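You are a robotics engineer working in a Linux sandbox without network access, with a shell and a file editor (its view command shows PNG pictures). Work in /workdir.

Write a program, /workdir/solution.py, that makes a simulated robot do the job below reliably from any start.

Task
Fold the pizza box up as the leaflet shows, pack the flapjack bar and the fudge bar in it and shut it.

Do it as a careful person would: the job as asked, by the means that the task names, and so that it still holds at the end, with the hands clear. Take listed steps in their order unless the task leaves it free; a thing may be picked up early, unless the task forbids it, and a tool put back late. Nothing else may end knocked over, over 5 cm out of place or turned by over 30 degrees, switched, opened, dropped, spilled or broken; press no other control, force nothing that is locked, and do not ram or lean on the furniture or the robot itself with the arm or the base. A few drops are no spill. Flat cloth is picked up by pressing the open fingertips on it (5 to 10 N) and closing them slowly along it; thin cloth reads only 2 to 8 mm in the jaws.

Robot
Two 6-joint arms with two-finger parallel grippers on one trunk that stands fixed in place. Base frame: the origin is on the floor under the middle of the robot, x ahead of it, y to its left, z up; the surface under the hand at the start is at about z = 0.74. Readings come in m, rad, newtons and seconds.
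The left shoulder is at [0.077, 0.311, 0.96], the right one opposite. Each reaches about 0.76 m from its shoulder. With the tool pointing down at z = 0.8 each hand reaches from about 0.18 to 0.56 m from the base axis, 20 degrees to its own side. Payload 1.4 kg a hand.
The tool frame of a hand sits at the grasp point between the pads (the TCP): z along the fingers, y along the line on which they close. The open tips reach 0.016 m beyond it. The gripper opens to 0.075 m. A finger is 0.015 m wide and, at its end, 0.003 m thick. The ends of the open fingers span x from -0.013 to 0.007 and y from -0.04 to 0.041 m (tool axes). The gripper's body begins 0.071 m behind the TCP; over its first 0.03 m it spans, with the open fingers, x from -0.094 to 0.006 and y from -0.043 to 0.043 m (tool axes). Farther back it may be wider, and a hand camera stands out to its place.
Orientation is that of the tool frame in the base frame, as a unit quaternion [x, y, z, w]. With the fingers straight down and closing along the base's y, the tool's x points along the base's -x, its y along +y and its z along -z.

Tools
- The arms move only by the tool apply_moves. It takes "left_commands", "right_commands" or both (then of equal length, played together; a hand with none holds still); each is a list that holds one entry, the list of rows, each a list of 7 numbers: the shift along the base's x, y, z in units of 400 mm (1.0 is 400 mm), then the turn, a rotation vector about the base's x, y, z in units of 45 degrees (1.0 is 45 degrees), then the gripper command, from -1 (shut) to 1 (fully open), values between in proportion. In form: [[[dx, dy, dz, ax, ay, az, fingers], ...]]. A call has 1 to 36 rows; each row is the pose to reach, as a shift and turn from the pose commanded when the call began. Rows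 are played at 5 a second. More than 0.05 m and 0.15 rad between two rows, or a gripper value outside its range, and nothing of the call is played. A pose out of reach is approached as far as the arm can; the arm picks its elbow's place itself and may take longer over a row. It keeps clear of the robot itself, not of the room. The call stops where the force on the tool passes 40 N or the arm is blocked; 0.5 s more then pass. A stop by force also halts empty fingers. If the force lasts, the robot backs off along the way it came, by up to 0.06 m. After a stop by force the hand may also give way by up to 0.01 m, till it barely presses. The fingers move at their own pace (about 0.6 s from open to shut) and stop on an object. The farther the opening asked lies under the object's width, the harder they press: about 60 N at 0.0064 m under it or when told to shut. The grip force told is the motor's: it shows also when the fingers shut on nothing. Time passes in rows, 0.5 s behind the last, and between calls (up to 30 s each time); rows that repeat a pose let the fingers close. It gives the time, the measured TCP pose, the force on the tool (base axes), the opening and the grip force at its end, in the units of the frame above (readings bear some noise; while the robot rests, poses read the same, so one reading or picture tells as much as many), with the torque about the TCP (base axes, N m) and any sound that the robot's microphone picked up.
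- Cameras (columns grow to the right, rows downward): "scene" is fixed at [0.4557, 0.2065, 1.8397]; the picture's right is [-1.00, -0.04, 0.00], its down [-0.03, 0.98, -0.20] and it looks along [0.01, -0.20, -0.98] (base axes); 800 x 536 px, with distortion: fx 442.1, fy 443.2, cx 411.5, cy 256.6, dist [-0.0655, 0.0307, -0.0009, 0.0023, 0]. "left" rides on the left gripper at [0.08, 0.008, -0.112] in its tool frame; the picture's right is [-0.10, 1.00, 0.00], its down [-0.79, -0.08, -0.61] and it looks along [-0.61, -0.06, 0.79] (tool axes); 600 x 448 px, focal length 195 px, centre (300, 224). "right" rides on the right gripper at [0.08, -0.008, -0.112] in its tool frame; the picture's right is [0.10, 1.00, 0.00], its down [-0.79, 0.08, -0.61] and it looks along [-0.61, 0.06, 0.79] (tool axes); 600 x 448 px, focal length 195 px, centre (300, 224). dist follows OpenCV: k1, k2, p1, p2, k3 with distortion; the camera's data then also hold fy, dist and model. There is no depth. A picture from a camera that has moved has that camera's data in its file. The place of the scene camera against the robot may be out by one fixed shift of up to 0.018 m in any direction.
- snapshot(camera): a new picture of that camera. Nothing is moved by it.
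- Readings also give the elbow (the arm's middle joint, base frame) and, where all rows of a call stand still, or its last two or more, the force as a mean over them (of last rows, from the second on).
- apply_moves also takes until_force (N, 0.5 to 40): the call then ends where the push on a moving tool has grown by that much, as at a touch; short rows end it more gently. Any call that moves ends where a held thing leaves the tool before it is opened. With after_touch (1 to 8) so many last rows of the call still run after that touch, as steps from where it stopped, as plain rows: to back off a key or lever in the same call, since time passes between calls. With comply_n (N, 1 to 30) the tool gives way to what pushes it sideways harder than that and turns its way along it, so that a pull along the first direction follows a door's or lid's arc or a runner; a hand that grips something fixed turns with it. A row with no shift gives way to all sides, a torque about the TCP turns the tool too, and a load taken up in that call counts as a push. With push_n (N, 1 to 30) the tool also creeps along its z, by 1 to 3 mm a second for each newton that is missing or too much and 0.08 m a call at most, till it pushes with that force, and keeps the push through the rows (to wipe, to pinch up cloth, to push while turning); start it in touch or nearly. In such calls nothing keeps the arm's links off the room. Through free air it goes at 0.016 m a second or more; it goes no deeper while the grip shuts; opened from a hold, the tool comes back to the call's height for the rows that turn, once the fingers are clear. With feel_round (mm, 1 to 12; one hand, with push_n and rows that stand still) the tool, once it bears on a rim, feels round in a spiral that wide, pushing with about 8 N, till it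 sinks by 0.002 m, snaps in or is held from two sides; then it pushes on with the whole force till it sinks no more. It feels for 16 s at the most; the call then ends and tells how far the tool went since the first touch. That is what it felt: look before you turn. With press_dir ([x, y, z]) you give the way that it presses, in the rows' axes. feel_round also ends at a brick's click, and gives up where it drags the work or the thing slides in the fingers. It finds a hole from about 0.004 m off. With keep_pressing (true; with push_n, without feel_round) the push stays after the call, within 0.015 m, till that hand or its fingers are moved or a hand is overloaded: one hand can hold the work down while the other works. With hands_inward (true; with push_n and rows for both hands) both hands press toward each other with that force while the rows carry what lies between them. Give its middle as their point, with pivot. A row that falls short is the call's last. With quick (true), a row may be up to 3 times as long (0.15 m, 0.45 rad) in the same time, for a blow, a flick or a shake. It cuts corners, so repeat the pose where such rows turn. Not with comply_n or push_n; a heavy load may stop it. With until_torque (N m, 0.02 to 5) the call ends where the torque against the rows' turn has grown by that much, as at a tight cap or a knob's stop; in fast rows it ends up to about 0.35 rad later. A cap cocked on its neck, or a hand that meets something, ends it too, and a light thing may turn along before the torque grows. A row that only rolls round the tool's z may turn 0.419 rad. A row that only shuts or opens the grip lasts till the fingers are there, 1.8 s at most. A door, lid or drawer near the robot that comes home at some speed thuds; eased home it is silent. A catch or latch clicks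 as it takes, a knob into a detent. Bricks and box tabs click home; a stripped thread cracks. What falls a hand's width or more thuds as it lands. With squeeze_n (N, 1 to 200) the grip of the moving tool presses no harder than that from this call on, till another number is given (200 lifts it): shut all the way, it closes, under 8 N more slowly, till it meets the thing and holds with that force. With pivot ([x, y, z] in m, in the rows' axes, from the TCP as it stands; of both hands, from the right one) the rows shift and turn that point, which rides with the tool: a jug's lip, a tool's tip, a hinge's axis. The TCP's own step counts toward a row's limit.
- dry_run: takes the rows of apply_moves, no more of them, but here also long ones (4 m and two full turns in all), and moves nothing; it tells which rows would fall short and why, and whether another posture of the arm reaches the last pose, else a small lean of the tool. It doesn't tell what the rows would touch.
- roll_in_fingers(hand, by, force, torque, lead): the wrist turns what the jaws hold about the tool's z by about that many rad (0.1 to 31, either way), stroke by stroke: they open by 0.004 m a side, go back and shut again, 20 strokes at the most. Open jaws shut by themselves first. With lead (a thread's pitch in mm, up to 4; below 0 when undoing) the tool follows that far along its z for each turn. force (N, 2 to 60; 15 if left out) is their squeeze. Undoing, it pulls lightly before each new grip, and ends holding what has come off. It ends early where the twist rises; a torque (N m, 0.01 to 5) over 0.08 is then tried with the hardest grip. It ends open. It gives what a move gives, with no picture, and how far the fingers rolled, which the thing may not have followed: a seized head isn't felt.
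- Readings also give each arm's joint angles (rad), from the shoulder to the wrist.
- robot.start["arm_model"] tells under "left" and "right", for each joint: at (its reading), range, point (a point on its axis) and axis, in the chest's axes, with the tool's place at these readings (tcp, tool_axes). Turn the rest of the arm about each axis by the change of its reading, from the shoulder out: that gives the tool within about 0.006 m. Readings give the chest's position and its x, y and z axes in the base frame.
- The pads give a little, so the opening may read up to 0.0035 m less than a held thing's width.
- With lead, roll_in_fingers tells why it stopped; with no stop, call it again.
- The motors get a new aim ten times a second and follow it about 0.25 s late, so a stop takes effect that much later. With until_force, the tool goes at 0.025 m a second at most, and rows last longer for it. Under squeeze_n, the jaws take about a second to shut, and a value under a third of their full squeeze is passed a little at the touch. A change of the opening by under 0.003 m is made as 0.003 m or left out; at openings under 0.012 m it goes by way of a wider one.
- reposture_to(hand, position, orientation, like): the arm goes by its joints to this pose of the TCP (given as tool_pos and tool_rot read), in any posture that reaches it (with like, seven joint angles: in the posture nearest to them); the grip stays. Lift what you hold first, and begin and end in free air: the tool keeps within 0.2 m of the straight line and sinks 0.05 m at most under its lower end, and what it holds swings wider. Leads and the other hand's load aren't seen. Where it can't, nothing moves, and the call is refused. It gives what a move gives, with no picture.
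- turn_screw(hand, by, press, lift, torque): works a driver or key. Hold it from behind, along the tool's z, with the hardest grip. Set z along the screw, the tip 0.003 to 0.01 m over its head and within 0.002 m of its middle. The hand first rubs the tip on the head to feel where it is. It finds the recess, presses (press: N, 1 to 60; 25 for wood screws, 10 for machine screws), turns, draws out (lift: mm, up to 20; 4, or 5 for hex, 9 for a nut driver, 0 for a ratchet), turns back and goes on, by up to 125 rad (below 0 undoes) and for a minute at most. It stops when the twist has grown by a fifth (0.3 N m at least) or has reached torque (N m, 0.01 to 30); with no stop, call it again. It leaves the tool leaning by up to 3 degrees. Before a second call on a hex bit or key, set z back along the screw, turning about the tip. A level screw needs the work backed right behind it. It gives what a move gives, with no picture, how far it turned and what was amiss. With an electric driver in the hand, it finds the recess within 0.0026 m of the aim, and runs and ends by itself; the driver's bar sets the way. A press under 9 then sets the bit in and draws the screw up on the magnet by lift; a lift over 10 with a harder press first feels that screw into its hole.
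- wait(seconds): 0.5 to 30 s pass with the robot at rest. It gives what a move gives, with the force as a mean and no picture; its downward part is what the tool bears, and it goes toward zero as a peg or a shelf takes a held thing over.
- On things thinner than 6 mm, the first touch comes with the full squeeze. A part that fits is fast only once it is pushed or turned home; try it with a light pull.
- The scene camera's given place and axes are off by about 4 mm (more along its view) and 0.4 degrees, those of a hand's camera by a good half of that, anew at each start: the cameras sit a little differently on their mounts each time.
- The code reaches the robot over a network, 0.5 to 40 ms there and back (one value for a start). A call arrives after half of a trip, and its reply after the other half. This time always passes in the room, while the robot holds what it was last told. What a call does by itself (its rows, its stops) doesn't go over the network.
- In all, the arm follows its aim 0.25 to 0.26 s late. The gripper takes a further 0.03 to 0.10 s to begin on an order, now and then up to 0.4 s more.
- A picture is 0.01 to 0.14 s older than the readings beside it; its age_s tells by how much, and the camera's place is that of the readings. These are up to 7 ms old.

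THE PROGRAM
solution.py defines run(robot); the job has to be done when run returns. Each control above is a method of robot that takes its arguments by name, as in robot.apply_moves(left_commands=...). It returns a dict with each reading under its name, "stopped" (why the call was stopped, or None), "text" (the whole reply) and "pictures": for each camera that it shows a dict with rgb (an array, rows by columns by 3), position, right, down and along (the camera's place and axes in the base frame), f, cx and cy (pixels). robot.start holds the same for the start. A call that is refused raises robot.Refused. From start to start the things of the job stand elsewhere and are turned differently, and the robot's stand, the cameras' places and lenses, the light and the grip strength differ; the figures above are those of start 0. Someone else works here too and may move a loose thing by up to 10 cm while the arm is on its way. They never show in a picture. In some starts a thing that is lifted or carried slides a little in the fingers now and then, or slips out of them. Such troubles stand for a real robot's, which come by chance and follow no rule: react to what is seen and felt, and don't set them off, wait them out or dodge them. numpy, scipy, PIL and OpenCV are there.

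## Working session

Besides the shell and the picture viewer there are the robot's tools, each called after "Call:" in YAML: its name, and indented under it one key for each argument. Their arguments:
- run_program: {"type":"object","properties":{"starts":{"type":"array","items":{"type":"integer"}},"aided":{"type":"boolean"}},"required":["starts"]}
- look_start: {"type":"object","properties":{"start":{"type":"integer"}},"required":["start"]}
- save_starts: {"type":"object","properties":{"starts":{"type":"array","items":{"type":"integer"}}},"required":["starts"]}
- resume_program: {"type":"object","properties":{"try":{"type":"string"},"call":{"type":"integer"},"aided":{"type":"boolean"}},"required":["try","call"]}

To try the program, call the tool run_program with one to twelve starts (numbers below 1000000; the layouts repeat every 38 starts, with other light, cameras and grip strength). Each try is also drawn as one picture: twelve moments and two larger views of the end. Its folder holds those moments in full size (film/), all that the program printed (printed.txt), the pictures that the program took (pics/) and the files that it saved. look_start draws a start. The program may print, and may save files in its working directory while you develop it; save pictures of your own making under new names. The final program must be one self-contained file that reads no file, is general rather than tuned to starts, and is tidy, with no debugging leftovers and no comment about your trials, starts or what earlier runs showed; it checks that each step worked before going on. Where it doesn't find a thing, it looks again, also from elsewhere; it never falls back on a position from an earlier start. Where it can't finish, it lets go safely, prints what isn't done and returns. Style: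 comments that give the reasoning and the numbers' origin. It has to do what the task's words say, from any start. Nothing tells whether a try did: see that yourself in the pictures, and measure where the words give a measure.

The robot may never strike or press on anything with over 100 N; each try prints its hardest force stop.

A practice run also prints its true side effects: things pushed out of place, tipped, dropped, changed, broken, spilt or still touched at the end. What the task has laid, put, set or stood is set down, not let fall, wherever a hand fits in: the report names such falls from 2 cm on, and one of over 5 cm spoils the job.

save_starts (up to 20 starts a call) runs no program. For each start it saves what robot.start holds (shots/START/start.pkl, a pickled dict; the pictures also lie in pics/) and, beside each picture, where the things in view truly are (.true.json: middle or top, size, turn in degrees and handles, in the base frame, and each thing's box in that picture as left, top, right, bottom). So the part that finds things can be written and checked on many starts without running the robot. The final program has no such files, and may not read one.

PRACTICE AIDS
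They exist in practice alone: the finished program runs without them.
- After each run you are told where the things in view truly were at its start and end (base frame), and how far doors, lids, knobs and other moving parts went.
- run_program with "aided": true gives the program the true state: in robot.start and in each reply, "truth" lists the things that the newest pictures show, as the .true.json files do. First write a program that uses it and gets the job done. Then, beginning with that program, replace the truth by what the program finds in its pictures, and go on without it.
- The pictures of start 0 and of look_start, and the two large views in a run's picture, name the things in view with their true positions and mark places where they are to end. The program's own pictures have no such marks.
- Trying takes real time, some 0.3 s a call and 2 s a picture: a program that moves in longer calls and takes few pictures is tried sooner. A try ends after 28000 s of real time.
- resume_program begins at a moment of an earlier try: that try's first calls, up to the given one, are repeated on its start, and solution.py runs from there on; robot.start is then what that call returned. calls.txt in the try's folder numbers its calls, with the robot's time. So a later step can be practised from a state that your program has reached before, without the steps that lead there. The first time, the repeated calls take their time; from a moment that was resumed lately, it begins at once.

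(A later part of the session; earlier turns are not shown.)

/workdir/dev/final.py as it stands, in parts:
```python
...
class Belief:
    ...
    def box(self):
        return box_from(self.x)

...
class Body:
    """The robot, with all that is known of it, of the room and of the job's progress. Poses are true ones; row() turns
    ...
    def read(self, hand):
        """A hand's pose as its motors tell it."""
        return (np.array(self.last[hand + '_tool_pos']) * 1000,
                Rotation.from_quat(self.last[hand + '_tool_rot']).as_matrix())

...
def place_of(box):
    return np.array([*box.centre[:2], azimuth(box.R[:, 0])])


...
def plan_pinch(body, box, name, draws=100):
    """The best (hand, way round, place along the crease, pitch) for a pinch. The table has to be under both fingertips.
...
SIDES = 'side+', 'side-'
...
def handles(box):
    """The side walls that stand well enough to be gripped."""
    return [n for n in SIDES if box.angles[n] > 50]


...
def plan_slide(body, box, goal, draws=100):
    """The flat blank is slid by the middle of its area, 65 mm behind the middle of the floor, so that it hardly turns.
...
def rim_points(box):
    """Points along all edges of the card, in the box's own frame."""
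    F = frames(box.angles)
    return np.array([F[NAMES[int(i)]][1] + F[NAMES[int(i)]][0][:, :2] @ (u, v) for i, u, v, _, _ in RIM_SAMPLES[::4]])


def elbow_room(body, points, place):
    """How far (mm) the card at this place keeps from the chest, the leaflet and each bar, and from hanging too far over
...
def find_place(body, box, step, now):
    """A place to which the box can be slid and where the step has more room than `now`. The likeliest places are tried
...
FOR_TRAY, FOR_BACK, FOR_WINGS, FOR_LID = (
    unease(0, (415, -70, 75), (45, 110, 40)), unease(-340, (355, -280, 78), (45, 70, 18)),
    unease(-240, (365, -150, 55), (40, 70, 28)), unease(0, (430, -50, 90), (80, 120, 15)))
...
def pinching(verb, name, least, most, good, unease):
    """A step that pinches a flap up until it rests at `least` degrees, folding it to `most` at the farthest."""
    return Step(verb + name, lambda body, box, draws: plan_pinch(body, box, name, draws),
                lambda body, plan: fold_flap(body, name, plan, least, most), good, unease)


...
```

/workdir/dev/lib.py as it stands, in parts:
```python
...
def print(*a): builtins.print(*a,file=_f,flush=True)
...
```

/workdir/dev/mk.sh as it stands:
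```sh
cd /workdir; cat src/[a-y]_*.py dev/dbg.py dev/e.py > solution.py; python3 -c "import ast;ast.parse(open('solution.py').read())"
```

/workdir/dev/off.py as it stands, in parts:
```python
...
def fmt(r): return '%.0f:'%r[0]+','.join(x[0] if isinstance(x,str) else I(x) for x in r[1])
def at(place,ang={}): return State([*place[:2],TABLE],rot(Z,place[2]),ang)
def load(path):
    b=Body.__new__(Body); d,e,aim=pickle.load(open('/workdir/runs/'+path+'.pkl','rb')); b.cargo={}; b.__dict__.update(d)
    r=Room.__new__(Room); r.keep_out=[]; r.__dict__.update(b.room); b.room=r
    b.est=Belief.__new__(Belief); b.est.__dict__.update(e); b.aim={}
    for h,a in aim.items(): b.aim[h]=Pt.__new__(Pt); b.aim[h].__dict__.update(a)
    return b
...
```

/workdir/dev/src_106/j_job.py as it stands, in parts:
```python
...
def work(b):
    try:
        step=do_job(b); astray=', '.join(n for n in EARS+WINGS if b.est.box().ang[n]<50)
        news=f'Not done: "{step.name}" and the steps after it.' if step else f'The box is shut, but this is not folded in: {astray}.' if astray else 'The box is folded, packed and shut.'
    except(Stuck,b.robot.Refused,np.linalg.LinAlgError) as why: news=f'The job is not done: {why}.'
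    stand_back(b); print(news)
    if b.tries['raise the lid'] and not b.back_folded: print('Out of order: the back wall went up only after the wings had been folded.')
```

```bash
cd /workdir; sed -n 1,175p src/f_fold.py; cat src/d_room.py
```

```text
KEEP,GIVE=0.65,12.
# flap: the crease it turns about, its length, where along the crease the fingers may go
FLAPS={'side+':('side+',53.,(-70,70)),'side-':('side-',53.,(-70,70)),'wing+':('wing+',45.3,(-285,-208)),'wing-':('wing-',45.3,(-285,-208)),
       'flap':('flap',44.9,(-52,52)),'inner':('top',59.2,(-24,24)),'front':('front',59.,(-60,60))}
def crease_frame(st,name,along=0):
    """A point of the crease, and the direction across it, away from the parent panel."""
    parent,p,d,_=PANELS[name]; R,t=st.frames()[parent]; d=np.array([*d,0.]); p=np.array([*p,0.])+abs(d[[1,0,2]])*along
    return t+R@p,R@d
def with_angles(st,angles):
    st=st.copy(); st.ang.update(angles); return st
def bent(name,angle): return {'top':angle/2,'inner':angle/2} if name=='inner' else {name:angle}
def bend(st,name): return st.ang['top']+st.ang['inner'] if name=='inner' else st.ang[name]
def arc(r,degrees): return r*heading(degrees)[:2]
class Jaws:
    """A hand whose jaws close across a level crease. Places are (out from the crease, up from the card's middle); lean > 0 tips the hand the way the flap folds."""
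    def __init__(s,st,crease,h,sign,along,pitch):
        s.h,s.sign=h,sign; s.p,out=crease_frame(st,crease,along); s.out=unit(out*[1,1,0]); s.axis=cross(s.out,Z); s.p[2]=TABLE+THICK/2
        y=s.out*sign; s.R=rot(y,pitch)@np.array([cross(y,-Z),y,-Z]).T; s.tip=TIP-X*10*ramp(s.R[2,0],-0.1,0.1)
    def pose(s,which,place,lean,w,f=(0,0),grip=None):
        """which: -1 puts the inner fingertip at the place, 1 the outer one, 0 the point between them."""
        return Pt(s.p+s.out*place[0]+Z*place[1],rot(s.axis,lean)@s.R,w,s.tip+Y*which*s.sign*w/2,s.out*f[0]+Z*f[1],grip)
    def pin(s,d,lean,w,press=0,grip=None,up=0,both=False):
        return s.pose(both-1,[-d,THICK/2+up]+arc(both*w/2,lean),lean,w,(0,-press),grip)
    def place(s,p): return np.array([(p-s.p)@s.out,p[2]-s.p[2]])
def rate(b,h,keys,other=None):
    """The worth of a hand's key poses: their least clearance, which counts for little beyond 12 mm."""
    m=np.inf
    for pt,card,touch in keys:
        m=min(m,b.spare(h,pt,card,touch,other))
        if m<-15: return m
    return min(m,12)+0.1*min(m,40)
# ---------------------------------------------------------------- folding a flap with one hand
FLAT_LEAN,MOST_LEAN=-2.2,46.
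LOW=10
def pinch_steps(L,d,start,goal,lean0=0.):
    """(flap angle, lean of the hand, opening) while one fingertip pins the card d inside the crease and the other carries the flap's edge round."""
    out=[]; A=np.array([-d,THICK/2]); lean=lean0
    for th in np.r_[np.arange(start,goal,1.),goal]:
        E=arc(L,th)-A; psi,far=azimuth(E),np.linalg.norm(E)
        if not out: overlap=far*np.sin(np.radians(psi-lean0))
        stuck=psi-np.degrees(np.arcsin(min(overlap/far,1)))
        lean=max(lean,min(max(min(stuck,lean+1) if th-lean<58 else lean0,th-78 if th>78 else lean0),MOST_LEAN))
        if lean>=MOST_LEAN and th-lean<40: out.append((th,lean,out[-1][2])); break
        w=max(far*np.cos(np.radians(psi-lean))+THICK/2*abs(np.sin(np.radians(th-lean))),0)
        if th>90+lean: w=(d*np.sin(np.radians(th))+THICK)/np.sin(np.radians(th-lean))
        out.append((th,lean,w))
    return np.array(out)
def farthest(name): return {'inner':28,'side+':36,'side-':36}.get(name,40)
def plan_pinch(b,st,name,draws=100):
    crease,L,span=FLAPS[name]; now=bend(st,name); touch=(name,crease,PANELS[crease][0])+('fear+','fear-')*(name=='inner')
    cards=[Card(with_angles(st,bent(name,a))) for a in(now,max(now,45),135)]
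    def score(h,sign,along,pitch):
        J=Jaws(st,crease,h,sign,along,pitch); d=OPEN-7-L
        keys=[(J.pin(d,MOST_LEAN,62,21),cards[1],touch),(J.pin(6,FLAT_LEAN,OPEN,27),cards[0],touch),(J.pin(20,0,OPEN,up=70),cards[0],touch),(J.pin(farthest(name),MOST_LEAN,20,21),cards[2],touch)]
        if name=='inner': keys=[(J.pin(10,42,60,21),cards[1],touch),*keys[1:3]]
        return rate(b,h,keys)-0.12*abs(pitch)-abs(along-np.mean(span))*0.02+min(b.room.on_table(J.p-J.out*15)-25,0)+0.2*(now<LOW)*min(b.room.on_table(J.p+J.out*L)-10,0)
    return search(score,list(HANDS),[1,-1],span,(-40,40),draws=draws)
def rest_angle(farthest): return KEEP*(farthest-GIVE)
def pinch_pass(b,name,how,goal,squeeze,hold,firmness):
    """Fold the flap toward `goal` once and let it go. Returns how far it can have gone."""
    crease,L,_=FLAPS[name]; st=b.est.box(); J=Jaws(st,crease,*how); h=J.h; now=max(bend(st,name),0); low=now<LOW; lean=FLAT_LEAN
    d=6 if low else min(OPEN-7-L*np.cos(np.radians(now)),farthest(name)); S=pinch_steps(L,d,now,goal,lean); w0=min(S[0,2]+(11 if low else 14),OPEN)
    high=L*np.sin(np.radians(now))+12; above=J.pin(d,lean,w0,up=high); press=firmness*(24 if low else 21)
    if np.linalg.norm(b.aim[h].point(above.at)-above.point())>60 or np.trace(b.aim[h].R.T@above.R)<2.8: b.travel(h,J.pin(d,lean,w0,up=high+20))
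    b.go(h,above,step=15,free=True,squeeze_n=200)
    off=(above.point()-b.here(h).point(above.at))*[0.7,0.7,0]
    def down(w,force,grip=None): return J.pin(d,FLAT_LEAN,w,force,grip,-3,low).but(off,grip=grip)
    rows=b.path(h,[down(w0,0)],step=12); rows+=rows[-1:]+between(rows[-1],down(w0,press+3*low),12); rows+=rows[-1:]
    rows+=between(rows[-1],down(S[0,2],press+3*low,S[0,2]-20),2.7); rows+=rows[-1:]*3
    caught=True
    if low:
        b.play({h:rows},again=2,squeeze_n=squeeze); rows=[]; rep(b,h,'catch'); caught=b.width(h)>L-9 and b.last[h+'_finger_force']>5
        if caught: d=max(b.width(h)+1-L,1); S=pinch_steps(L,d,now,goal,lean)
    if caught:
        elbow=[inverse(h,pt.tcp,pt.R)[2] for pt in(J.pin(d,lean,w) for _,lean,w in S)]
        t=np.r_[0,np.cumsum(np.max([abs(np.diff(S[:,1]))/np.where(S[1:,1]<(22 if low else 8),3.5,6),abs(np.diff(S[:,2]))/4,abs(np.diff(elbow))/0.07],0))+1e-6]
        for k in np.linspace(0,t[-1],int(t[-1])+2)[1:]:
            th,lean,w=(np.interp(k,t,S[:,i]) for i in range(3)); grip=max(w-20+12*ramp(th,100,135),0)
            rows.append(J.pin(d,lean,w,press,grip,up=-3-lean/12).but(off*low,grip=grip))
        b.play({h:rows},again=2,carry_on=S[-1,0]>100,squeeze_n=squeeze); rep(b,h,'d%.0f %s'%(d,I(S[-1])))
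        if b.last[h+'_finger_force']>3 or S[-1,0]>100: b.wait(hold)
    high=max(high,L*np.sin(np.radians(min(rest_angle(S[-1,0]+20),90)))+14)
    b.go(h,J.pin(d,lean,OPEN,press*0.5),J.pin(d,lean*0.6*(not low),OPEN,3),J.pin(d,0,OPEN,up=high),step=15,spin=8,squeeze_n=200,again=1,carry_on=True)
    return S[-1,0]+(8 if low else 25) if caught else 25
def fold_flap(b,name,plan,least,most):
    """Pinch the flap up, further each time, until it rests at `least` degrees or the card has slid out of good reach."""
    def spread(low,high):
        low,high=low-4,max(high,low+5); top=0.2*(low+high)
        return {name:(low-top,high-top),'top':(top-3,top+3)} if name=='inner' else {name:(low,high)}
    room,how=plan; h=how[0]; make_way(b,OTHER[h]); let_go(b,h)
    b.travel(h,Jaws(b.est.box(),FLAPS[name][0],*how).pin(15,0,OPEN,up=30+40*(name=='inner' or bend(b.est.box(),name)>15))); st=observe(b,h); overloads=b.overloads; nearest=min(to_leaflet(b,st)-5,5)
    for _ in range(5):
        now=bend(st,name); firmness=max(1-0.06*(b.overloads-overloads),0.65)
        if now>=least or to_leaflet(b,st)<nearest or b.spare(h,Jaws(st,FLAPS[name][0],*how).pin(6,FLAT_LEAN,OPEN,27),Card(st),NAMES)<min(room-8,-2): return
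        goal,squeeze,hold=(50,17,2) if now<LOW else (70,10,2) if now<22 else (145,11,2 if now<38 else 4)
        b.outcomes=(spread(now,rest_angle(goal+25)),)
        b.outcomes=(spread(now,rest_angle(pinch_pass(b,name,how,min(goal,most),squeeze,hold,firmness))),); st=review(b,h)
# ---------------------------------------------------------------- holding the card down
RIM=((89,89),(-55,55),52)
def hold_pose(st,h,u,v,z,tilt,side,roll,up=0,press=0):
    """Shut fingertips on the card, or a little apart on the front wall's rim, which then lies between them."""
    p=st.c+st.R@[u,v,THICK]; R=leaning(h,p,tilt,side,roll)
    return Pt(p+Z*(z+up),R,3*(z>0),TIP-X*10*ramp(R[2,0],-0.1,0.1),-Z*press)
def plan_hold(b,st,h,patch,cards,other,draws=100,press=18):
    """The best way for a hand to press somewhere on the patch (range of u, range of v, height). A hold that it has already is kept if it will do."""
    *spans,z=patch; touch=('front','top','inner','fear+','fear-','flap') if z else ('base','back','lid','front')
    def score(u,v,*lean):
        pt=hold_pose(st,h,u,v,z,*lean,press=press); m=rate(b,h,[(pt,cards[0],touch)],other); tilt=np.hypot(*lean[:2])
        if m>-15: m=min(m,rate(b,h,[(pt,c,touch) for c in cards[1:]]+[(pt.but(Z*(35 if z else 65),f=(0,0,0)),cards[0],())],other if z else None))
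        return m-0.05*tilt-0.25*max(tilt-24,0)-0.01*abs(lean[2])-0.02*abs(v-np.mean(spans[1]))+min(b.room.on_table(pt.point())-20,0)
    now=b.holding.get(h)
    if now and now[2]==z and all(lo<=x<=hi for x,(lo,hi) in zip(now,spans)) and score(*now[:2],*now[3:])>4: return score(*now[:2],*now[3:]),now
    value,(u,v,*lean)=search(score,*spans,(-30,40),(-30,30),(-100,100),draws=2*draws)
    return value,[u,v,z,*lean]
def best_pair(b,st,options,draws):
    """The best way to share the work: (score, working hand's arguments, holding hand's). Each option is a plan for the working hand: its score, its arguments, its key poses from where the work begins, and the patch to be held."""
    best=(-np.inf,None,None)
    for value,how,keys,patch in sorted(options,key=lambda f:-f[0]-2*(OTHER[f[1][0]] in b.holding)):
        if value<-15 and best[1] is None: best=(value,how,None)
        if value<max(best[0],-15) or best[0]>10: continue
        h=how[0]; q0,q1=(inverse(h,p.tcp,p.R) for p in(rest_pose(h),keys[0][0]))
        other=np.r_[b.bulk(h,*(k[0] for k in keys)),obstacle(*(arm_balls(h,q0+(q1-q0)*t,OPEN) for t in(0.4,0.7)))]
        held=plan_hold(b,st,OTHER[h],patch,list(dict.fromkeys(k[1] for k in keys)),other,draws)
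        best=max(best,(min(value,held[0]+3),how,held[1]),key=lambda f:f[0])
    return best
def let_go(b,h):
    if h not in b.holding: return
    g=OTHER[h]; pt=b.aim[h].but(f=(0,0,0)); up=pt.but(Z*65)
    if apart(b.balls(h,up),b.bulk(g))<20: b.travel(g,rest_pose(g))
    del b.holding[h]; b.go(h,pt,up,step=20)
def come_clear(b):
    """End all pushing. A hand that is above the work leaves first; else both are lifted off it together, so that neither gets in the other's way, and then drawn apart."""
    for h in[OTHER[g] for g in b.holding if OTHER[g] not in b.holding]:
        with suppress(Stuck):
            if b.here(h).point(TIP)[2]>TABLE+70 and not b.aim[h].f.any(): make_way(b,h)
    b.holding={}; eased={}
    for h in HANDS: pt=b.here(h); eased[h]=pt.but(w=max(pt.w,20))
    lift=max(TABLE+85-min(pt.point(TIP)[2] for pt in eased.values()),0); near=apart(b.balls('left'),b.bulk('right'))<60
    raised={h:pt.but(Z*lift) for h,pt in eased.items() if near or lift>10 and pt.point(TIP)[2]<TABLE+75}
    parted={h:pt.but(unit((shoulder(h)-pt.tcp)*[1,1,0])*55) for h,pt in raised.items() if near}
    for poses in({h:eased[h] for h in raised},raised,parted):
        with suppress(Stuck):
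            if poses: b.play({h:b.path(h,[pt],step=14) for h,pt in poses.items()},squeeze_n=200,again=1,carry_on=True)
def make_way(b,h):
    let_go(b,h)
    if not b.at_rest(h): b.travel(h,rest_pose(h))
def take_hold(b,h,how):
    """Have the other hand hold the box for this one. 18 N on the card gives 10 N of friction, twice what a fold takes."""
    g=OTHER[h]; let_go(b,h)
    if b.holding.get(g)==how: return
    make_way(b,h); let_go(b,g); rim=how[2]>0; b.travel(g,hold_pose(b.est.box(),g,*how,up=35 if rim else 65)); st=observe(b,g)
    over=hold_pose(st,g,*how,up=7); shift=follow(b,g,[over],step=14,most=10)
    if rim: shift=settle(b,g,over,shift,most=10)
    pt=hold_pose(st,g,*how,press=14 if rim else 18).but(shift*[1,1,0]); b.holding[g]=how; b.go(g,pt,pt,pt,again=1); rep(b,g,'hold')
def follow(b,h,pts,shift=None,step=9,most=25,**kw):
    """Go through the poses, aiming off by `shift`; return the shift that also makes up for the error now left."""
    shift=np.zeros(3) if shift is None else shift
    b.go(h,*(p.but(shift,grip=p.grip) for p in pts),step=step,again=1,carry_on=True,**kw); err=pts[-1].point()-b.here(h).point(pts[-1].at); b.err=err; b.err_t=b.last['time_s']
    shift=shift+0.9*err; return shift*min(1,most/np.linalg.norm(shift))
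def settle(b,h,pt,shift,times=2,**kw):
    for _ in range(times):
        if np.linalg.norm(b.err)>2.5: shift=follow(b,h,[pt,pt],shift,**kw)
    return shift
# ---------------------------------------------------------------- folding a flap with two hands
def scoop_pose(J,L,angle,start,lean,gap=0,force=(0,0),w=34):
    """The outer pad behind a flap that stood at `start`: the flap's edge bears on the pad until the flap is the steeper of the two, then the fingertip bears on the flap. `force` is (toward the crease, round it)."""
    face=max(angle,90+lean); overlap=np.interp(angle,[35,80],[min(L*np.sin(np.radians(start))+THICK/2,14),14])
    tip=arc(L,angle)-arc(overlap,face)+arc(THICK/2*np.cos(np.radians(face-angle))+3*ramp(angle,95,150),face-90)
    return J.pose(1,tip+[gap,0],lean,w,arc(-force[0],angle)+arc(force[1],angle+90))
def plan_scoop(b,st,name,goal,draws=100):
    crease,L,span=FLAPS[name]; now=st.ang[name]; cards=[Card(with_angles(st,{name:a})) for a in(now,min(goal,100),goal)]; touch=(name,PANELS[name][0])
    def keys(h,sign,along,pitch,lean):
        J=Jaws(st,crease,h,sign,along,pitch); first=scoop_pose(J,L,now,now,lean,gap=9)
        return [(first.but(Z*45),cards[0],()),(first,cards[0],touch),(scoop_pose(J,L,min(goal,100),now,lean),cards[1],touch),(scoop_pose(J,L,goal,now,lean),cards[2],touch)]
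    def plan(h,part):
# ---------------------------------------------------------------- what the arms must keep clear of
def _hand_balls():
    balls=[]
    for z,x0,x1,r in((14,-4,3,2),(7,-7,2,2.7),(-1,-11,1,3.7),(-10,-18,0,5),(-20,-27,-1,6),(-31,-44,-2,7.5),(-43,-72,-4,9),(-57,-84,-6,12)):
        for x in np.linspace(x0,x1,int((x1-x0)/(1.5*r+3))+2): balls+=[(x,s*r,z,r,s) for s in(1,-1)]
    balls+=[(x,s*19,-55,8,s) for x in(-89,-1) for s in(1,-1)]+[(x,y,-74,15,0) for x in(-80,-57,-33,-10) for y in(-28,0,28)]
    balls+=[(-44,0,z,29,0) for z in(-105,-128,-150)]+[(x,0,-124,8,0) for x in(0,18,36,54)]+[(86,0,-121,21,0)]
    return np.array(balls,float)
BALLS=_hand_balls()
# link (upper arm, forearm, wrist), offsets across it, to its side and along it from its far joint, radius
LINKS=np.array([(0,-10,0,-198,45),(0,-10,0,-132,45),(0,-10,0,-66,45),(0,-12,0,5,62),(1,-58,0,-240,55),(1,-44,37,-211,47),(1,-44,-37,-211,47),(1,-47,0,-190,40),(1,-35,0,-145,33),
                (1,-24,0,-100,33),(1,-12,0,-55,37),(1,0,0,-3,48),(2,-4,0,-54,46),(2,-8,0,0,31),(2,-44,0,7,28),(2,-70,0,-19,32),(2,-72,0,9,31)])
LINK_R=LINKS[:,4]
RADII=np.r_[BALLS[:,3],LINK_R]
FINGER=np.r_[BALLS[:,4],LINK_R*0]
DEPTH=np.r_[16-BALLS[:,2],LINK_R*0+300]
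BIG=(RADII>=7.5)|(DEPTH<3)
def arm_balls(h,q,w):
    p,R,pts,ax=forward(h,q); c=BALLS[:,:3].copy(); c[:,1]+=BALLS[:,4]*w/2
    along=np.diff(pts[1:5],axis=0)/[[UPPER],[FORE],[WRIST]]; x,y,_=ax[1]; across=along@[[0,0,-y],[0,0,x],[y,-x,0]]; k=LINKS[:,0]
    return np.vstack([p+c@R.T,pts[2+k]+across[k]*LINKS[:,1:2]+ax[1]*LINKS[:,2:3]+along[k]*LINKS[:,3:4]])
def obstacle(*arms):
    """The larger balls of an arm in one or more postures, as rows of x, y, z and radius."""
    return np.vstack([np.c_[P,RADII][BIG] for P in arms])
def apart(P,other): return float(((cdist(P[BIG],other[:,:3])-other[:,3]).min(1)-RADII[BIG]).min())
def block(centre,yaw,half):
    """The six faces of an upright block, as rows of outward normal and offset."""
    N=np.r_[rot(Z,yaw).T,-rot(Z,yaw).T]; return np.c_[N,-N@centre-np.r_[half,half]]
def beyond(P,faces):
    """Distance of points from solids given by their faces (one column for each solid); negative within."""
    e=(P@faces[...,:3].reshape(-1,3).T+faces[...,3].ravel()).reshape(*P.shape[:-1],-1,6)
    return np.sqrt((np.maximum(e,0)**2).sum(-1))+np.minimum(e.max(-1),0)
CHEST=block([0,0,829],0,[162,420,29])
def _edges():
    out=np.zeros((len(POLY),8,3)); out[:,:,2]=-1e3
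    for i,P in enumerate(POLY):
        E=np.roll(P,-1,0)-P; n=np.c_[E[:,1],-E[:,0]]/np.linalg.norm(E,axis=1)[:,None]; out[i,:len(P)]=np.c_[n,-(n*P).sum(1)]
    return out
EDGES=_edges()
class Card:
    """The box in one state, ready for distance checks."""
    def __init__(s,state):
        F=state.frames(); s.R=np.array([F[n][0] for n in NAMES]); s.t=np.array([F[n][1] for n in NAMES])
    def gaps(s,P):
        L=(P[None]-s.t[:,None])@s.R
        out=np.maximum((L[...,:2]@EDGES[:,:,:2].transpose(0,2,1)+EDGES[:,None,:,2]).max(2),0)
        return np.hypot(out,L[...,2])-THICK/2
SOFT=FINGER!=0
CARD_MARGIN=RADII+np.where(DEPTH>200,14,np.where(SOFT,3,8))
class Room:
    """The table's near edge (heading of its inward normal, distance), the leaflet and the bars (x, y, heading)."""
    def __init__(s,edge,leaflet,bars):
        s.edge,s.leaflet,s.bars=edge,leaflet,bars; s.cache={}; s.keep_out=[]
    def on_table(s,P): return P@heading(s.edge[0])-s.edge[1]
    def solids(s,but=None):
        """The faces of the chest, the leaflet and the bars."""
        key=tuple(tuple(place) for n,place in s.bars.items() if n!=but)
        if key not in s.cache:
            foot=np.array([*s.leaflet[:2],TABLE]); back=heading(s.leaflet[2]); stand=block(foot+100*back,s.leaflet[2],[100,SHEET[0]/2,SHEET[2]])
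            slope=unit(Z*SHEET[1]-back*SHEET[2]); stand[3]=[*slope,-slope@foot]
            s.cache[key]=np.array([CHEST,stand]+[block([x,y,TABLE],yaw,[BAR[0]/2,BAR[1]/2,BAR[2]+THICK]) for x,y,yaw in key])
        return np.array([*s.cache[key],*s.keep_out]) if s.keep_out else s.cache[key]
    def spare(s,P,card,touch=None,bar=None):
        """The least clearance (mm) beyond what errors of pose may use up. With `touch`, the fingers may meet the table and those panels."""
        gaps=card.gaps(P)-CARD_MARGIN; table=P[:,2]-TABLE-RADII-10*~SOFT
        if touch is not None:
            for n in touch: gaps[NAMES.index(n),SOFT]=np.inf
            table[DEPTH<25]=np.inf
        solid=(beyond(P,s.solids(bar))-RADII[:,None]).min(0)
        return float(min(gaps.min(),table.min(),(solid-[14,20,6,6,6][:len(solid)]).min()))
```

```bash
cd /workdir; sh dev/mk.sh; cat dev/off.py; ls -d runs/*_start2 runs/*_start40 runs/*_start78; cat dev/dbg.py | cut -c1-260
```

```text
import pickle,glob,json,sys,time
exec(''.join(open(f).read() for f in sorted(glob.glob('/workdir/src/[a-y]_*.py'))))
np.set_printoptions(suppress=True,linewidth=200,precision=1)
I=lambda v:','.join('%.0f'%x for x in np.ravel(v))
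log=lambda *a:None
LAY=pickle.load(open('/workdir/dev/layouts.pkl','rb')); LAY[14]['edge']=(0,175); LAY[29]['edge']=(-45,172); LAY[34]['edge']=(-45,122); LAY[27]['edge']=(-45,125)
class R0: pass
def body(k):
    r=R0(); r.start=pickle.load(open(f'/workdir/shots/{k}/start.pkl','rb')); b=Body(r); L=LAY[k]; b.room=Room(L['edge'],L['leaf'],dict(L['bars']))
    b.est.x[:2]=L['box'][:2]; b.est.x[5]=np.radians(L['box'][2]); b.aim={h:rest_pose(h) for h in HANDS}; return b
def fmt(r): return '%.0f:'%r[0]+','.join(x[0] if isinstance(x,str) else I(x) for x in r[1])
def at(place,ang={}): return State([*place[:2],TABLE],rot(Z,place[2]),ang)
def load(path):
    b=Body.__new__(Body); d,e,aim=pickle.load(open('/workdir/runs/'+path+'.pkl','rb')); b.cargo={}; b.__dict__.update(d)
    r=Room.__new__(Room); r.keep_out=[]; r.__dict__.update(b.room); b.room=r
    b.est=Belief.__new__(Belief); b.est.__dict__.update(e); b.aim={}
    for h,a in aim.items(): b.aim[h]=Pt.__new__(Pt); b.aim[h].__dict__.update(a)
    return b
def why(b,h,pt,card,touch=None,other=None,bar=None):
    "what limits a pose"
    q=inverse(h,pt.tcp,pt.R); P=arm_balls(h,q,pt.w); q=b.est.joints(h,pt.tcp,pt.R); m=150*(np.minimum(q-Q_LOW,Q_HIGH-q)-[0.05,0.05,0,0.1,0.15,0.1])
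    out={'j%d'%(m.argmin()+1):m.min(),'elbow':150*(2.45-q[2]),'reach':2*(502-stretch(q))}
    gaps=card.gaps(P)-CARD_MARGIN; table=P[:,2]-TABLE-RADII-10*~SOFT
    if touch is not None:
        for n in touch: gaps[NAMES.index(n),SOFT]=np.inf
        table[DEPTH<25]=np.inf
    i,j=np.unravel_index(gaps.argmin(),gaps.shape); out['%s@%d'%(NAMES[i],DEPTH[j])]=gaps.min(); out['table@%d'%DEPTH[table.argmin()]]=table.min()
    solid=(beyond(P,b.room.solids(bar))-RADII[:,None]).min(0)-[14,20,6,6][:len(b.room.solids(bar))]; out[['chest','leaf','bar','bar'][solid.argmin()]]=solid.min()
    if other is not None: out['other']=min(apart(P,other)-6,apart(arm_balls(h,q+pressing(h,q,pt),pt.w),other)-10)
    if np.linalg.norm(pt.f)>5: out['lag']=500*(MOST_LAG-abs(pressing(h,q,pt)[1]))
    return ' '.join('%s:%.0f'%(k,v) for k,v in sorted(out.items(),key=lambda f:f[1])[:2])
runs/005_start2
runs/006_start2
runs/007_start2
runs/008_start2
runs/009_start2
runs/010_start2
runs/011_start2
runs/012_start2
runs/013_start2
runs/014_start2
runs/015_start2
runs/016_start2
runs/017_start2
runs/018_start2
runs/019_start2
runs/020_start2
runs/021_start2
runs/022_start2
runs/023_start2
runs/024_start2
runs/075_start2
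runs/079_start2
runs/091_start40
runs/100_start78
import pickle,builtins,os,time
np.set_printoptions(suppress=True,linewidth=200,precision=1)
TRUE={'front':'front wall','top':'wall top','inner':'inner wall','back':'back wall','lid':'lid','flap':'lid flap','side+':'right side','side-':'left side','fear+':'right front ear','fear-':'left front ear','bear+':'right back ear','bear-':'left back ear','wing
_f=open('out.txt','w')
_stuck=[0]
def log(*a): _stuck[0]+=a[:1]==('STUCK',); builtins.print(*a,file=_f,flush=True)
def I(v): return ','.join('%.0f'%x for x in np.ravel(v)).replace('-0','0')
def I1(v): return ','.join('%.1f'%x for x in np.ravel(v))
def fmt(r): return '%.0f:'%r[0]+','.join(x[0] if isinstance(x,str) else I(x) for x in r[1])
def tdict(r): return {t['name'].replace('pizza box ',''):t for t in r.get('truth',[])}
def tang(r):
    T=tdict(r); return {n:T[m]['now'] for n,m in TRUE.items() if m in T}
def truth_state(r):
    T=tdict(r)
    if 'pizza box' not in T: return None
    c=np.array(T['pizza box']['centre'])*1000; a=T['pizza box']['yaw']-90
    st=State([c[0],c[1],740],rot(Z,a),tang(r)); st.tilt=T['pizza box']['tilt']
    A=[];Bq=[]
    for n in('front','back','side+','side-'):
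        if TRUE[n] in T: A.append([*PANELS[n][1],0]); Bq.append(np.array(T[TRUE[n]]['pivot'])*1000)
    if len(A)>=3 and st.tilt<1:
        A=np.array(A+[[0,0,0]]);Bq=np.array(Bq+[c]); a=A[:,0]+1j*A[:,1]; b=Bq[:,0]+1j*Bq[:,1]
        th=np.angle(((b-b.mean())*np.conj(a-a.mean())).sum()); cc=b.mean()-a.mean()*np.exp(1j*th)
        st.c[:2]=cc.real,cc.imag; st.R=turn([0,0,th])
    return st
_was={}; _shot=[None]; _cnt=[0]; _priors=[]
def tell(r): _shot[0]=r; _priors.clear()
def tstr(r):
    st=truth_state(r); out=[]
    for k,v in tang(r).items():
        if abs(v-_was.get(k,0))>=1.5: out.append('%s=%.0f'%(k,v)); _was[k]=v
    if st:
        B=np.r_[st.c[:2],azimuth(st.R[:,0])]
        if (abs(B-_was.get('B',0))>[4,4,2]).any(): out.append('B'+I(B)); _was['B']=B
        if st.tilt: out.append('TILT%s'%st.tilt)
    return ' '.join(out)
def rep(b,h,tag='',at=None):
    st=b.est.box(); me=b.here(h); aim=b.aim[h]; at=aim.at if at is None else at
    loc=lambda p:(p-st.c)@st.R
    log('   ',tag,h[0],I(loc(me.point(at))),'e',I(loc(me.point(at))-loc(aim.point(at)) if getattr(b,'err_t',0)!=b.last['time_s'] else -b.err@st.R),'F',I(np.array(b.last[h+'_force'])@st.R),'w%.0f/%.0f'%(b.width(h),b.last[h+'_finger_force']),'|',tstr(b.last))
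def draw(st,vw,sc=1):
    im=cv2.resize(vw.pic['rgb'][...,::-1],None,fx=sc,fy=sc); A=measure(st,vw,st.frames(),3)
    if A is None: return im
    E,q,n,idx,sil,ppm,d,good=A
    for qq,s,g in zip(q,sil,good): cv2.circle(im,tuple(int(x) for x in (qq+0.5)*sc),1,((255,0,0) if s else (255,255,0)) if g else (0,0,255),-1)
    return im
_STD=('head pan','stops so far','stopped in row','time_s','left_','right_','chest','right joints','left joints')
_note0=Body.note
def _note(s):
    _note0(s)
    x=[l for l in s.last['text'].split('\n') if not l.startswith(_STD)]
    if x or s.last['stopped']: log('   !!',(s.last['stopped'] or '').replace('the force on the tool passed its','').replace('; the commanded p','|')[11:(170 if 'blocked' in (s.last['stopped'] or '') else 62)],[l.replace('hand out of reach, approached as far as
Body.note=_note
_see0=Belief.see
def _see(s,vw,*a,**k):
    _priors.append((s.x.copy(),s.P.copy(),a,k)); return _see0(s,vw,*a,**k)
Belief.see=_see
def record(b,vw,seen):
    _cnt[0]+=1; st=b.est.box(); T=truth_state(_shot[0]); bad=[]
    vw.p,vw.R=b.est.camera(vw.name,vw.pic,vw.tool,b.est.x)
    if T:
        d=way(place_of(T),place_of(st))
        if (abs(d)>[9,9,2]).any(): bad.append('B'+I(d))
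    bad+=['%s:%.0f~%.0f'%(n,st.ang[n],b.est.doubt(n)) for n,a in tang(_shot[0]).items() if abs(st.ang[n]-a)>(4.5 if n not in('top','inner') else 12)]
    im=draw(st,vw); cv2.putText(im,'v%d'%_cnt[0],(250,16),0,0.55,(0,255,255),1); cv2.imwrite('v%03d_%s.jpg'%(_cnt[0],vw.name),im,[1,80])
    pickle.dump((vw.name,{**vw.pic,'rgb':cv2.imencode('.png',vw.pic['rgb'])[1],'grey':cv2.imencode('.png',(vw.grey*255).astype(np.uint8))[1],'edge':b.room.edge},vw.tool,[(x,P.astype(np.float32),a,k) for x,P,a,k in _priors[:3]],T and(place_of(T),T.ang)),open('v
    log('  v%d%s'%(_cnt[0],vw.name[0]),{True:'',False:'FAIL',None:'none'}[seen],'%.2f/%d'%(getattr(vw,'share',0),getattr(vw,'count',0)),tstr(_shot[0]) if T else '~'+bstr(st),'ERR '+' '.join(bad) if bad else '')
_bel={}
def bstr(st):
    out=[]
    for k,v in st.ang.items():
        if abs(v-_bel.get(k,0))>=2.5: out.append('%s=%.0f'%(k,v)); _bel[k]=v
    if (abs(place_of(st)-_bel.get('B',0))>[5,5,2]).any(): out.append('B'+I(place_of(st))); _bel['B']=place_of(st)
    return ' '.join(out)
_n=[0]
def told(b,step,plan):
    log('#%s'%step.name,fmt(plan) if len(plan)>1 and plan[1] else plan[0],'hold '+I(plan[2]) if len(plan)>2 and plan[2] else '','t%.0f cpu%.0f'%(b.last['time_s'],time.process_time()))
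_take0=take_step
def take_step(b,step):
    if b.tries[step.name]>=7 or _stuck[0]>=7: log('GIVE UP',step.name); b.tries[step.name]=9; return
    _n[0]+=1; save(b,str(_n[0])); log('@%d %s'%(_n[0],b.last['time_s'])); _take0(b,step)
def save(b,name):
    d={k:v for k,v in b.__dict__.items() if k not in('robot','last','vw')}; est=d.pop('est'); aim=d.pop('aim'); d['room']=d['room'].__dict__
    pickle.dump((d,est.__dict__,{h:a.__dict__ for h,a in aim.items()}),open('ck_%s.pkl'%name,'wb'))
def load(robot,path):
    b=Body.__new__(Body); d,e,aim=pickle.load(open(path,'rb')); b.outcomes=(); b.cargo={}; b.checked=False; b.cleared=set(); b.setbacks=Counter(); b.overloads=0; b.casts=dict.fromkeys(('scene',*HANDS),0); b.back_folded=False; b.__dict__.update(d); b.robot=robo
    r=Room.__new__(Room); r.keep_out=[]; r.__dict__.update(b.room); b.room=r
    b.est=Belief.__new__(Belief); b.est.__dict__.update(e); b.aim={}
    for h,a in aim.items(): b.aim[h]=Pt.__new__(Pt); b.aim[h].__dict__.update(a)
    return b
def resume(robot,run,n):
    'run: folder name'
    global survey
    import glob
    b=load(robot,'/workdir/runs/%s/ck_%d.pkl'%(run,n)); survey=lambda b:None; _n[0]=n-1; return b
def tbar(name):
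    t=tdict(_shot[0]).get(name+' bar'); return 'true '+I([*np.array(t['centre'])*1000,t['yaw'],t.get('tilt',0)]) if t else ''
def auto(robot,*runs):
    'resume from the checkpoint whose time matches'
    import glob
    for d in sorted(sum((glob.glob('/workdir/runs/%s*'%r) for r in runs),[])):
        if not os.path.exists(d+'/out.txt') or os.path.samefile(d,'.'): continue
        m=[int(l[1:].split()[0]) for l in open(d+'/out.txt') if l[0]=='@' and abs(float(l.split()[1])-robot.start['time_s'])<0.15]
        if m: log('resumed',d,m[0]); return resume(robot,os.path.basename(d),m[0])
    raise SystemExit('no checkpoint')
def only(robot,runs,n=1,until=lambda b:False):
    'resume and do n steps'
    global next_step
    b=auto(robot,*runs); first=_n[0]; ns=next_step
    next_step=lambda b:None if _n[0]>=first+n or until(b) else ns(b)
    work(b)
```

```bash
cd /workdir; head -40 runs/100_start78/out.txt | cut -c1-170; ls runs/100_start78 | grep ck_ | head -8; cat > dev/t70.py <<'E'
exec(open('/workdir/dev/off.py').read())
log=print
b=load('100_start78/ck_3'); b.room.bars={'flapjack':np.array([591,217,-127.]),'fudge':np.array([660,304,-28.])}; b.room.cache={}
print(b.room.edge,b.room.leaflet)
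for place in([393,-17,41],[377,-22,43]):
    st=at(place); print(place,[fmt(plan_pinch(b,st,n,220)) for n in SIDES], elbow_room(b,rim_points(st),place_of(st)))
    for n in SIDES:
        step=pinching('pinch ',n,66,145,0,FOR_TRAY); p=find_place(b,st,step,plan_pinch(b,st,n)[0]); print(n,p, p is not None and plan_slide(b,st,p)[:2])
E
python3 dev/t70.py
```

```text
survey 1 blan 0.89 400,-20,42 leaf 1.99 602,-311,-56 flap 0.66 600,216,58 fudg 0.71 688,68,74
  v1s none 0.88/102 ~B398,-19,42 
  v2l none 0.84/161 ~ 
  v3l none 0.99/145 ~ 
  v4r none 0.97/219 ~ 
  v5r none 0.90/174 ~ 
edge -10,226
@1 30.0
#clear away the flapjack 0  t30 cpu5
@2 30.0
#clear away the fudge 0  t30 cpu6
clear -inf None 684,72,74 37/-50
tow -inf
draw 1 left 7,-26,84,5,47,31,112
bar 0.51 680,64,72 684,72,74 
    on l 299,-174,-1 e -1,3,-7 F -1,4,3 w0/40 | 
    dragged l 295,-92,2 e 1,1,-4 F 3,-7,-2 w0/40 | 
seek fudge 0.68 624,124,74 
  v6r  0.93/168 ~ 
@3 55.3
#clear away the fudge 0  t55 cpu10
clear -inf None 624,124,74 69/-24
tow -inf
draw -1 left 7,6,72,0,36,13,-85
bar 0.55 624,128,72 624,124,74 
    on l 285,-92,-2 e -1,3,-4 F -1,2,3 w0/43 | 
    dragged l 246,-44,5 e 3,-6,2 F 3,-4,1 w0/43 | 
seek fudge 0.65 588,140,52 
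  v7r  0.97/187 ~B385,-16,43 
@4 86.5
#clear away the fudge 0  t86 cpu15
clear -0 left 588,140,52 80/-0 649,308,-24 0 1,-8,-31,-1
bar 0.56 584,136,50 588,140,52 
    down l 244,-30,22 e 2,-5,10 F 0,2,1 w75/0 | 
    grip l 242,-26,14 e 0,0,1 F -1,5,0 w47/4 | 
lack 1
    set l 412,66,12 e 0,2,3 F -1,0,2 w47/4 | 
bar 0.63 -1,4,178 
@5 119.7
#clear away the fudge 0  t120 cpu26
ck_1.pkl
ck_10.pkl
ck_11.pkl
ck_12.pkl
ck_13.pkl
ck_14.pkl
ck_15.pkl
ck_16.pkl
(-9.5, np.float64(226.0)) (np.float64(602.0), np.float64(-311.0), np.float64(-56.5))
[393, -17, 41] ['13:r,1,0,-0', '13:r,-1,-2,0'] [ 48.7 163.1  30.4 159.1 -51.   31.7]
  places 12 best 17
side+ None False
  places 12 best 17
side- None False
[377, -22, 43] ['13:r,1,-0,0', '13:r,-1,0,0'] [ 48.7 162.   47.6 175.2 -60.9  16.3]
  places 12 best 17
side+ None False
  places 12 best 17
side- None False
```

```bash
cd /workdir; cat > dev/e.py <<'E'
def run(robot):
    global next_step
    ns=next_step; next_step=lambda b:None if handles(b.est.box()) else ns(b)
    work(Body(robot))
E
sh dev/mk.sh
```

```text
(no output)
```

Call:
run_program:
  starts: [116]
  aided: true

```text
start 116: the program ran to its end; ended at 184 s after 72 calls; force stops 0; side effects: none; picture: runs/108_start116/film.png
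truly, at the start (base frame, m): pizza box middle [0.393, -0.017, 0.741], turned 131.0 degrees; flapjack bar middle [0.594, 0.215, 0.748], turned -124.0 degrees; pizza box inside top [0.392, -0.018, 0.743], turned 131.0 degrees; fudge bar middle [0.683, 0.07, 0.748], turned 73.0 degrees; pizza box back wall middle [0.304, -0.095, 0.741], turned to -0.0 degrees (shut 90.0, open 0.0); pizza box left back ear middle [0.379, -0.179, 0.741], turned to 0.0 degrees (shut 90.0, open 0.0); pizza box right back ear middle [0.23, -0.009, 0.741], turned to 0.0 degrees (shut 90.0, open 0.0); pizza box lid middle [0.219, -0.169, 0.741], turned to 0.0 degrees (shut 90.0, open 0.0); pizza box left side middle [0.467, -0.102, 0.741], turned to -0.0 degrees (shut 90.0, open 0.0); pizza box right side middle [0.318, 0.068, 0.741], turned to -0.0 degrees (shut 90.0, open 0.0); pizza box left lid wing middle [0.284, -0.249, 0.741], turned to 0.0 degrees (shut 90.0, open 0.0); pizza box right lid wing middle [0.149, -0.094, 0.741], turned to 0.0 degrees (shut 90.0, open 0.0); pizza box front wall middle [0.482, 0.061, 0.741], turned to -0.0 degrees (shut 90.0, open 0.0); pizza box lid flap middle [0.138, -0.241, 0.741], turned to 0.0 degrees (shut 90.0, open 0.0); pizza box left front ear middle [0.556, -0.024, 0.741], turned to -0.0 degrees (shut 90.0, open 0.0); pizza box right front ear middle [0.407, 0.146, 0.741], turned to -0.0 degrees (shut 90.0, open 0.0)
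truly, at the end (base frame, m): pizza box middle [0.371, -0.025, 0.742], turned 133.0 degrees; flapjack bar middle [0.557, 0.27, 0.748], turned -174.0 degrees; pizza box inside top [0.37, -0.026, 0.743], turned 133.0 degrees; fudge bar middle [0.51, 0.217, 0.748], turned 4.0 degrees; pizza box left lid wing middle [0.27, -0.26, 0.741], turned to 0.0 degrees (shut 90.0, open 0.0); pizza box lid flap middle [0.123, -0.257, 0.741], turned to 0.0 degrees (shut 90.0, open 0.0); pizza box lid middle [0.202, -0.183, 0.741], turned to 0.0 degrees (shut 90.0, open 0.0); pizza box left back ear middle [0.362, -0.187, 0.742], turned to 0.0 degrees (shut 90.0, open 0.0); pizza box right front ear middle [0.379, 0.138, 0.742], turned to 0.0 degrees (shut 90.0, open 0.0); pizza box back wall middle [0.285, -0.105, 0.742], turned to -0.0 degrees (shut 90.0, open 0.0); pizza box right lid wing middle [0.129, -0.11, 0.741], turned to 0.0 degrees (shut 90.0, open 0.0); pizza box right side middle [0.294, 0.058, 0.742], turned to -0.0 degrees (shut 90.0, open 0.0); leaflet middle [0.644, -0.385, 0.873], turned -147.0 degrees; pizza box left side middle [0.448, -0.107, 0.742], turned to 0.0 degrees (shut 90.0, open 0.0); pizza box right back ear middle [0.208, -0.022, 0.742], turned to 0.0 degrees (shut 90.0, open 0.0); pizza box inner wall middle [0.501, 0.097, 0.742], turned to 0.0 degrees (shut 90.0, open 0.0)
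truly, parts that move: pizza box back wall turns from 90 (shut) to 0 (open) degrees: -0 at the start, -0 to -0 on the way, -0 at the end; pizza box left back ear turns from 90 (shut) to 0 (open) degrees: 0 at the start, 0 to 0 on the way, 0 at the end; pizza box right back ear turns from 90 (shut) to 0 (open) degrees: 0 at the start, 0 to 0 on the way, 0 at the end; pizza box lid turns from 90 (shut) to 0 (open) degrees: 0 at the start, 0 to 0 on the way, 0 at the end; pizza box left side turns from 90 (shut) to 0 (open) degrees: -0 at the start, -0 to -0 on the way, 0 at the end; pizza box right side turns from 90 (shut) to 0 (open) degrees: -0 at the start, -0 to -0 on the way, -0 at the end; pizza box left lid wing turns from 90 (shut) to 0 (open) degrees: 0 at the start, 0 to 0 on the way, 0 at the end; pizza box right lid wing turns from 90 (shut) to 0 (open) degrees: 0 at the start, 0 to 0 on the way, 0 at the end
Not done: "pinch side-" and the steps after it.
```

```bash
cd /workdir; cat runs/108_start116/out.txt | cut -c1-190 | head -110; ls runs/108_start116 | grep ck_
```

```text
survey 1 blan 0.90 384,-12,42 leaf 1.97 583,-304,-58 flap 0.64 588,216,58 fudg 0.68 676,72,72
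  v1s none 0.81/90 B393,-17,41 ERR B-9,6,0
  v2l none 0.89/161  
  v3l none 0.96/142  
  v4r none 0.90/201  
  v5r none 0.91/163  
edge 38,478
@1 31.6
#clear away the flapjack 0  t32 cpu5
@2 31.6
#clear away the fudge 0  t32 cpu6
clear -inf None 680,64,72 44/-39
tow -inf
draw 1 left 10,-21,95,3,48,32,102
bar 0.59 680,64,72 680,64,72 true 683,70,748,73,0
    on l 310,-167,2 e -2,2,-4 F -3,5,3 w0/40 | 
    dragged l 297,-78,7 e 3,-2,2 F 2,-6,-2 w0/41 | 
seek fudge 0.65 620,116,78 true 620,123,748,75,0
  v6r  1.00/166  
@3 57.8
#clear away the fudge 0  t58 cpu11
clear -inf None 620,116,78 75/-24
tow -inf
draw -0 left 7,4,61,0,24,-9,-104
bar 0.51 624,124,76 620,116,78 true 620,123,748,75,0
    on l 301,-75,0 e 0,2,0 F -4,6,4 w0/43 | 
    dragged l 264,-31,6 e 7,-13,5 F 3,-5,0 w0/44 | B372,-24,43
seek fudge 0.67 576,136,58 true 575,141,748,57,0
  v7r  1.00/160  
@4 90.7
#clear away the fudge 0  t91 cpu17
clear 7 left 576,136,58 92/7 660,310,-20 0 1,-3,-32,-2
bar 0.60 572,132,60 576,136,58 true 575,141,748,57,0
    down l 251,-18,12 e 0,2,-1 F -1,5,2 w75/0 | 
    grip l 251,-20,14 e 0,0,1 F 0,2,1 w48/3 | 
    grip l 251,-20,14 e 0,0,1 F 0,3,1 w48/9 | 
lack 2
   !! row 6 (left hand): the held thing left the tool|ose 
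bar 0.69 -76,-150,68 true 585,159,748,50,0
@5 120.9
#clear away the fudge 0  t121 cpu25
clear -15 left 584,160,48 67/-13 666,283,107 0 -1,0,62,0
tow 7 left 417,430,84 -1,-36,20,0
draw -2 left 9,13,140,0,42,-7,-98
bar 0.69 588,160,50 584,160,48 true 585,159,748,50,0
    on l 281,-61,2 e -1,2,0 F -1,3,3 w0/44 | 
    dragged l 233,70,11 e 2,-8,9 F 1,-3,0 w0/44 | 
seek fudge 0.53 512,208,4 true 510,217,748,4,0
  v8r  1.00/200  
@6 167.7
pinch side- only -180 leaflet 162
  places 0 best -176
#pinch side- -180:r,-1,70,-35  t168 cpu44
STUCK there is no room for it
@7 167.7
pinch side- only -180 leaflet 162
  places 0 best -176
#pinch side- -180:r,-1,70,-35  t168 cpu45
STUCK there is no room for it
@8 167.7
#pinch side- -180:r,-1,70,-35  t168 cpu46
STUCK there is no room for it
@9 167.7
#pinch side- -180:r,-1,70,-35  t168 cpu47
STUCK there is no room for it
@10 167.7
#pinch side- -180:r,-1,70,-35  t168 cpu49
STUCK there is no room for it
@11 167.7
pinch side+ only -194 leaflet 162
  places 0 best -190
#pinch side+ -194:r,1,70,-36  t168 cpu50
STUCK there is no room for it
@12 167.7
#pinch side- -180:r,-1,70,-35  t168 cpu51
STUCK there is no room for it
GIVE UP pinch side+
GIVE UP pinch side-
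ck_1.pkl
ck_10.pkl
ck_11.pkl
ck_12.pkl
ck_2.pkl
ck_3.pkl
ck_4.pkl
ck_5.pkl
ck_6.pkl
ck_7.pkl
ck_8.pkl
ck_9.pkl
```

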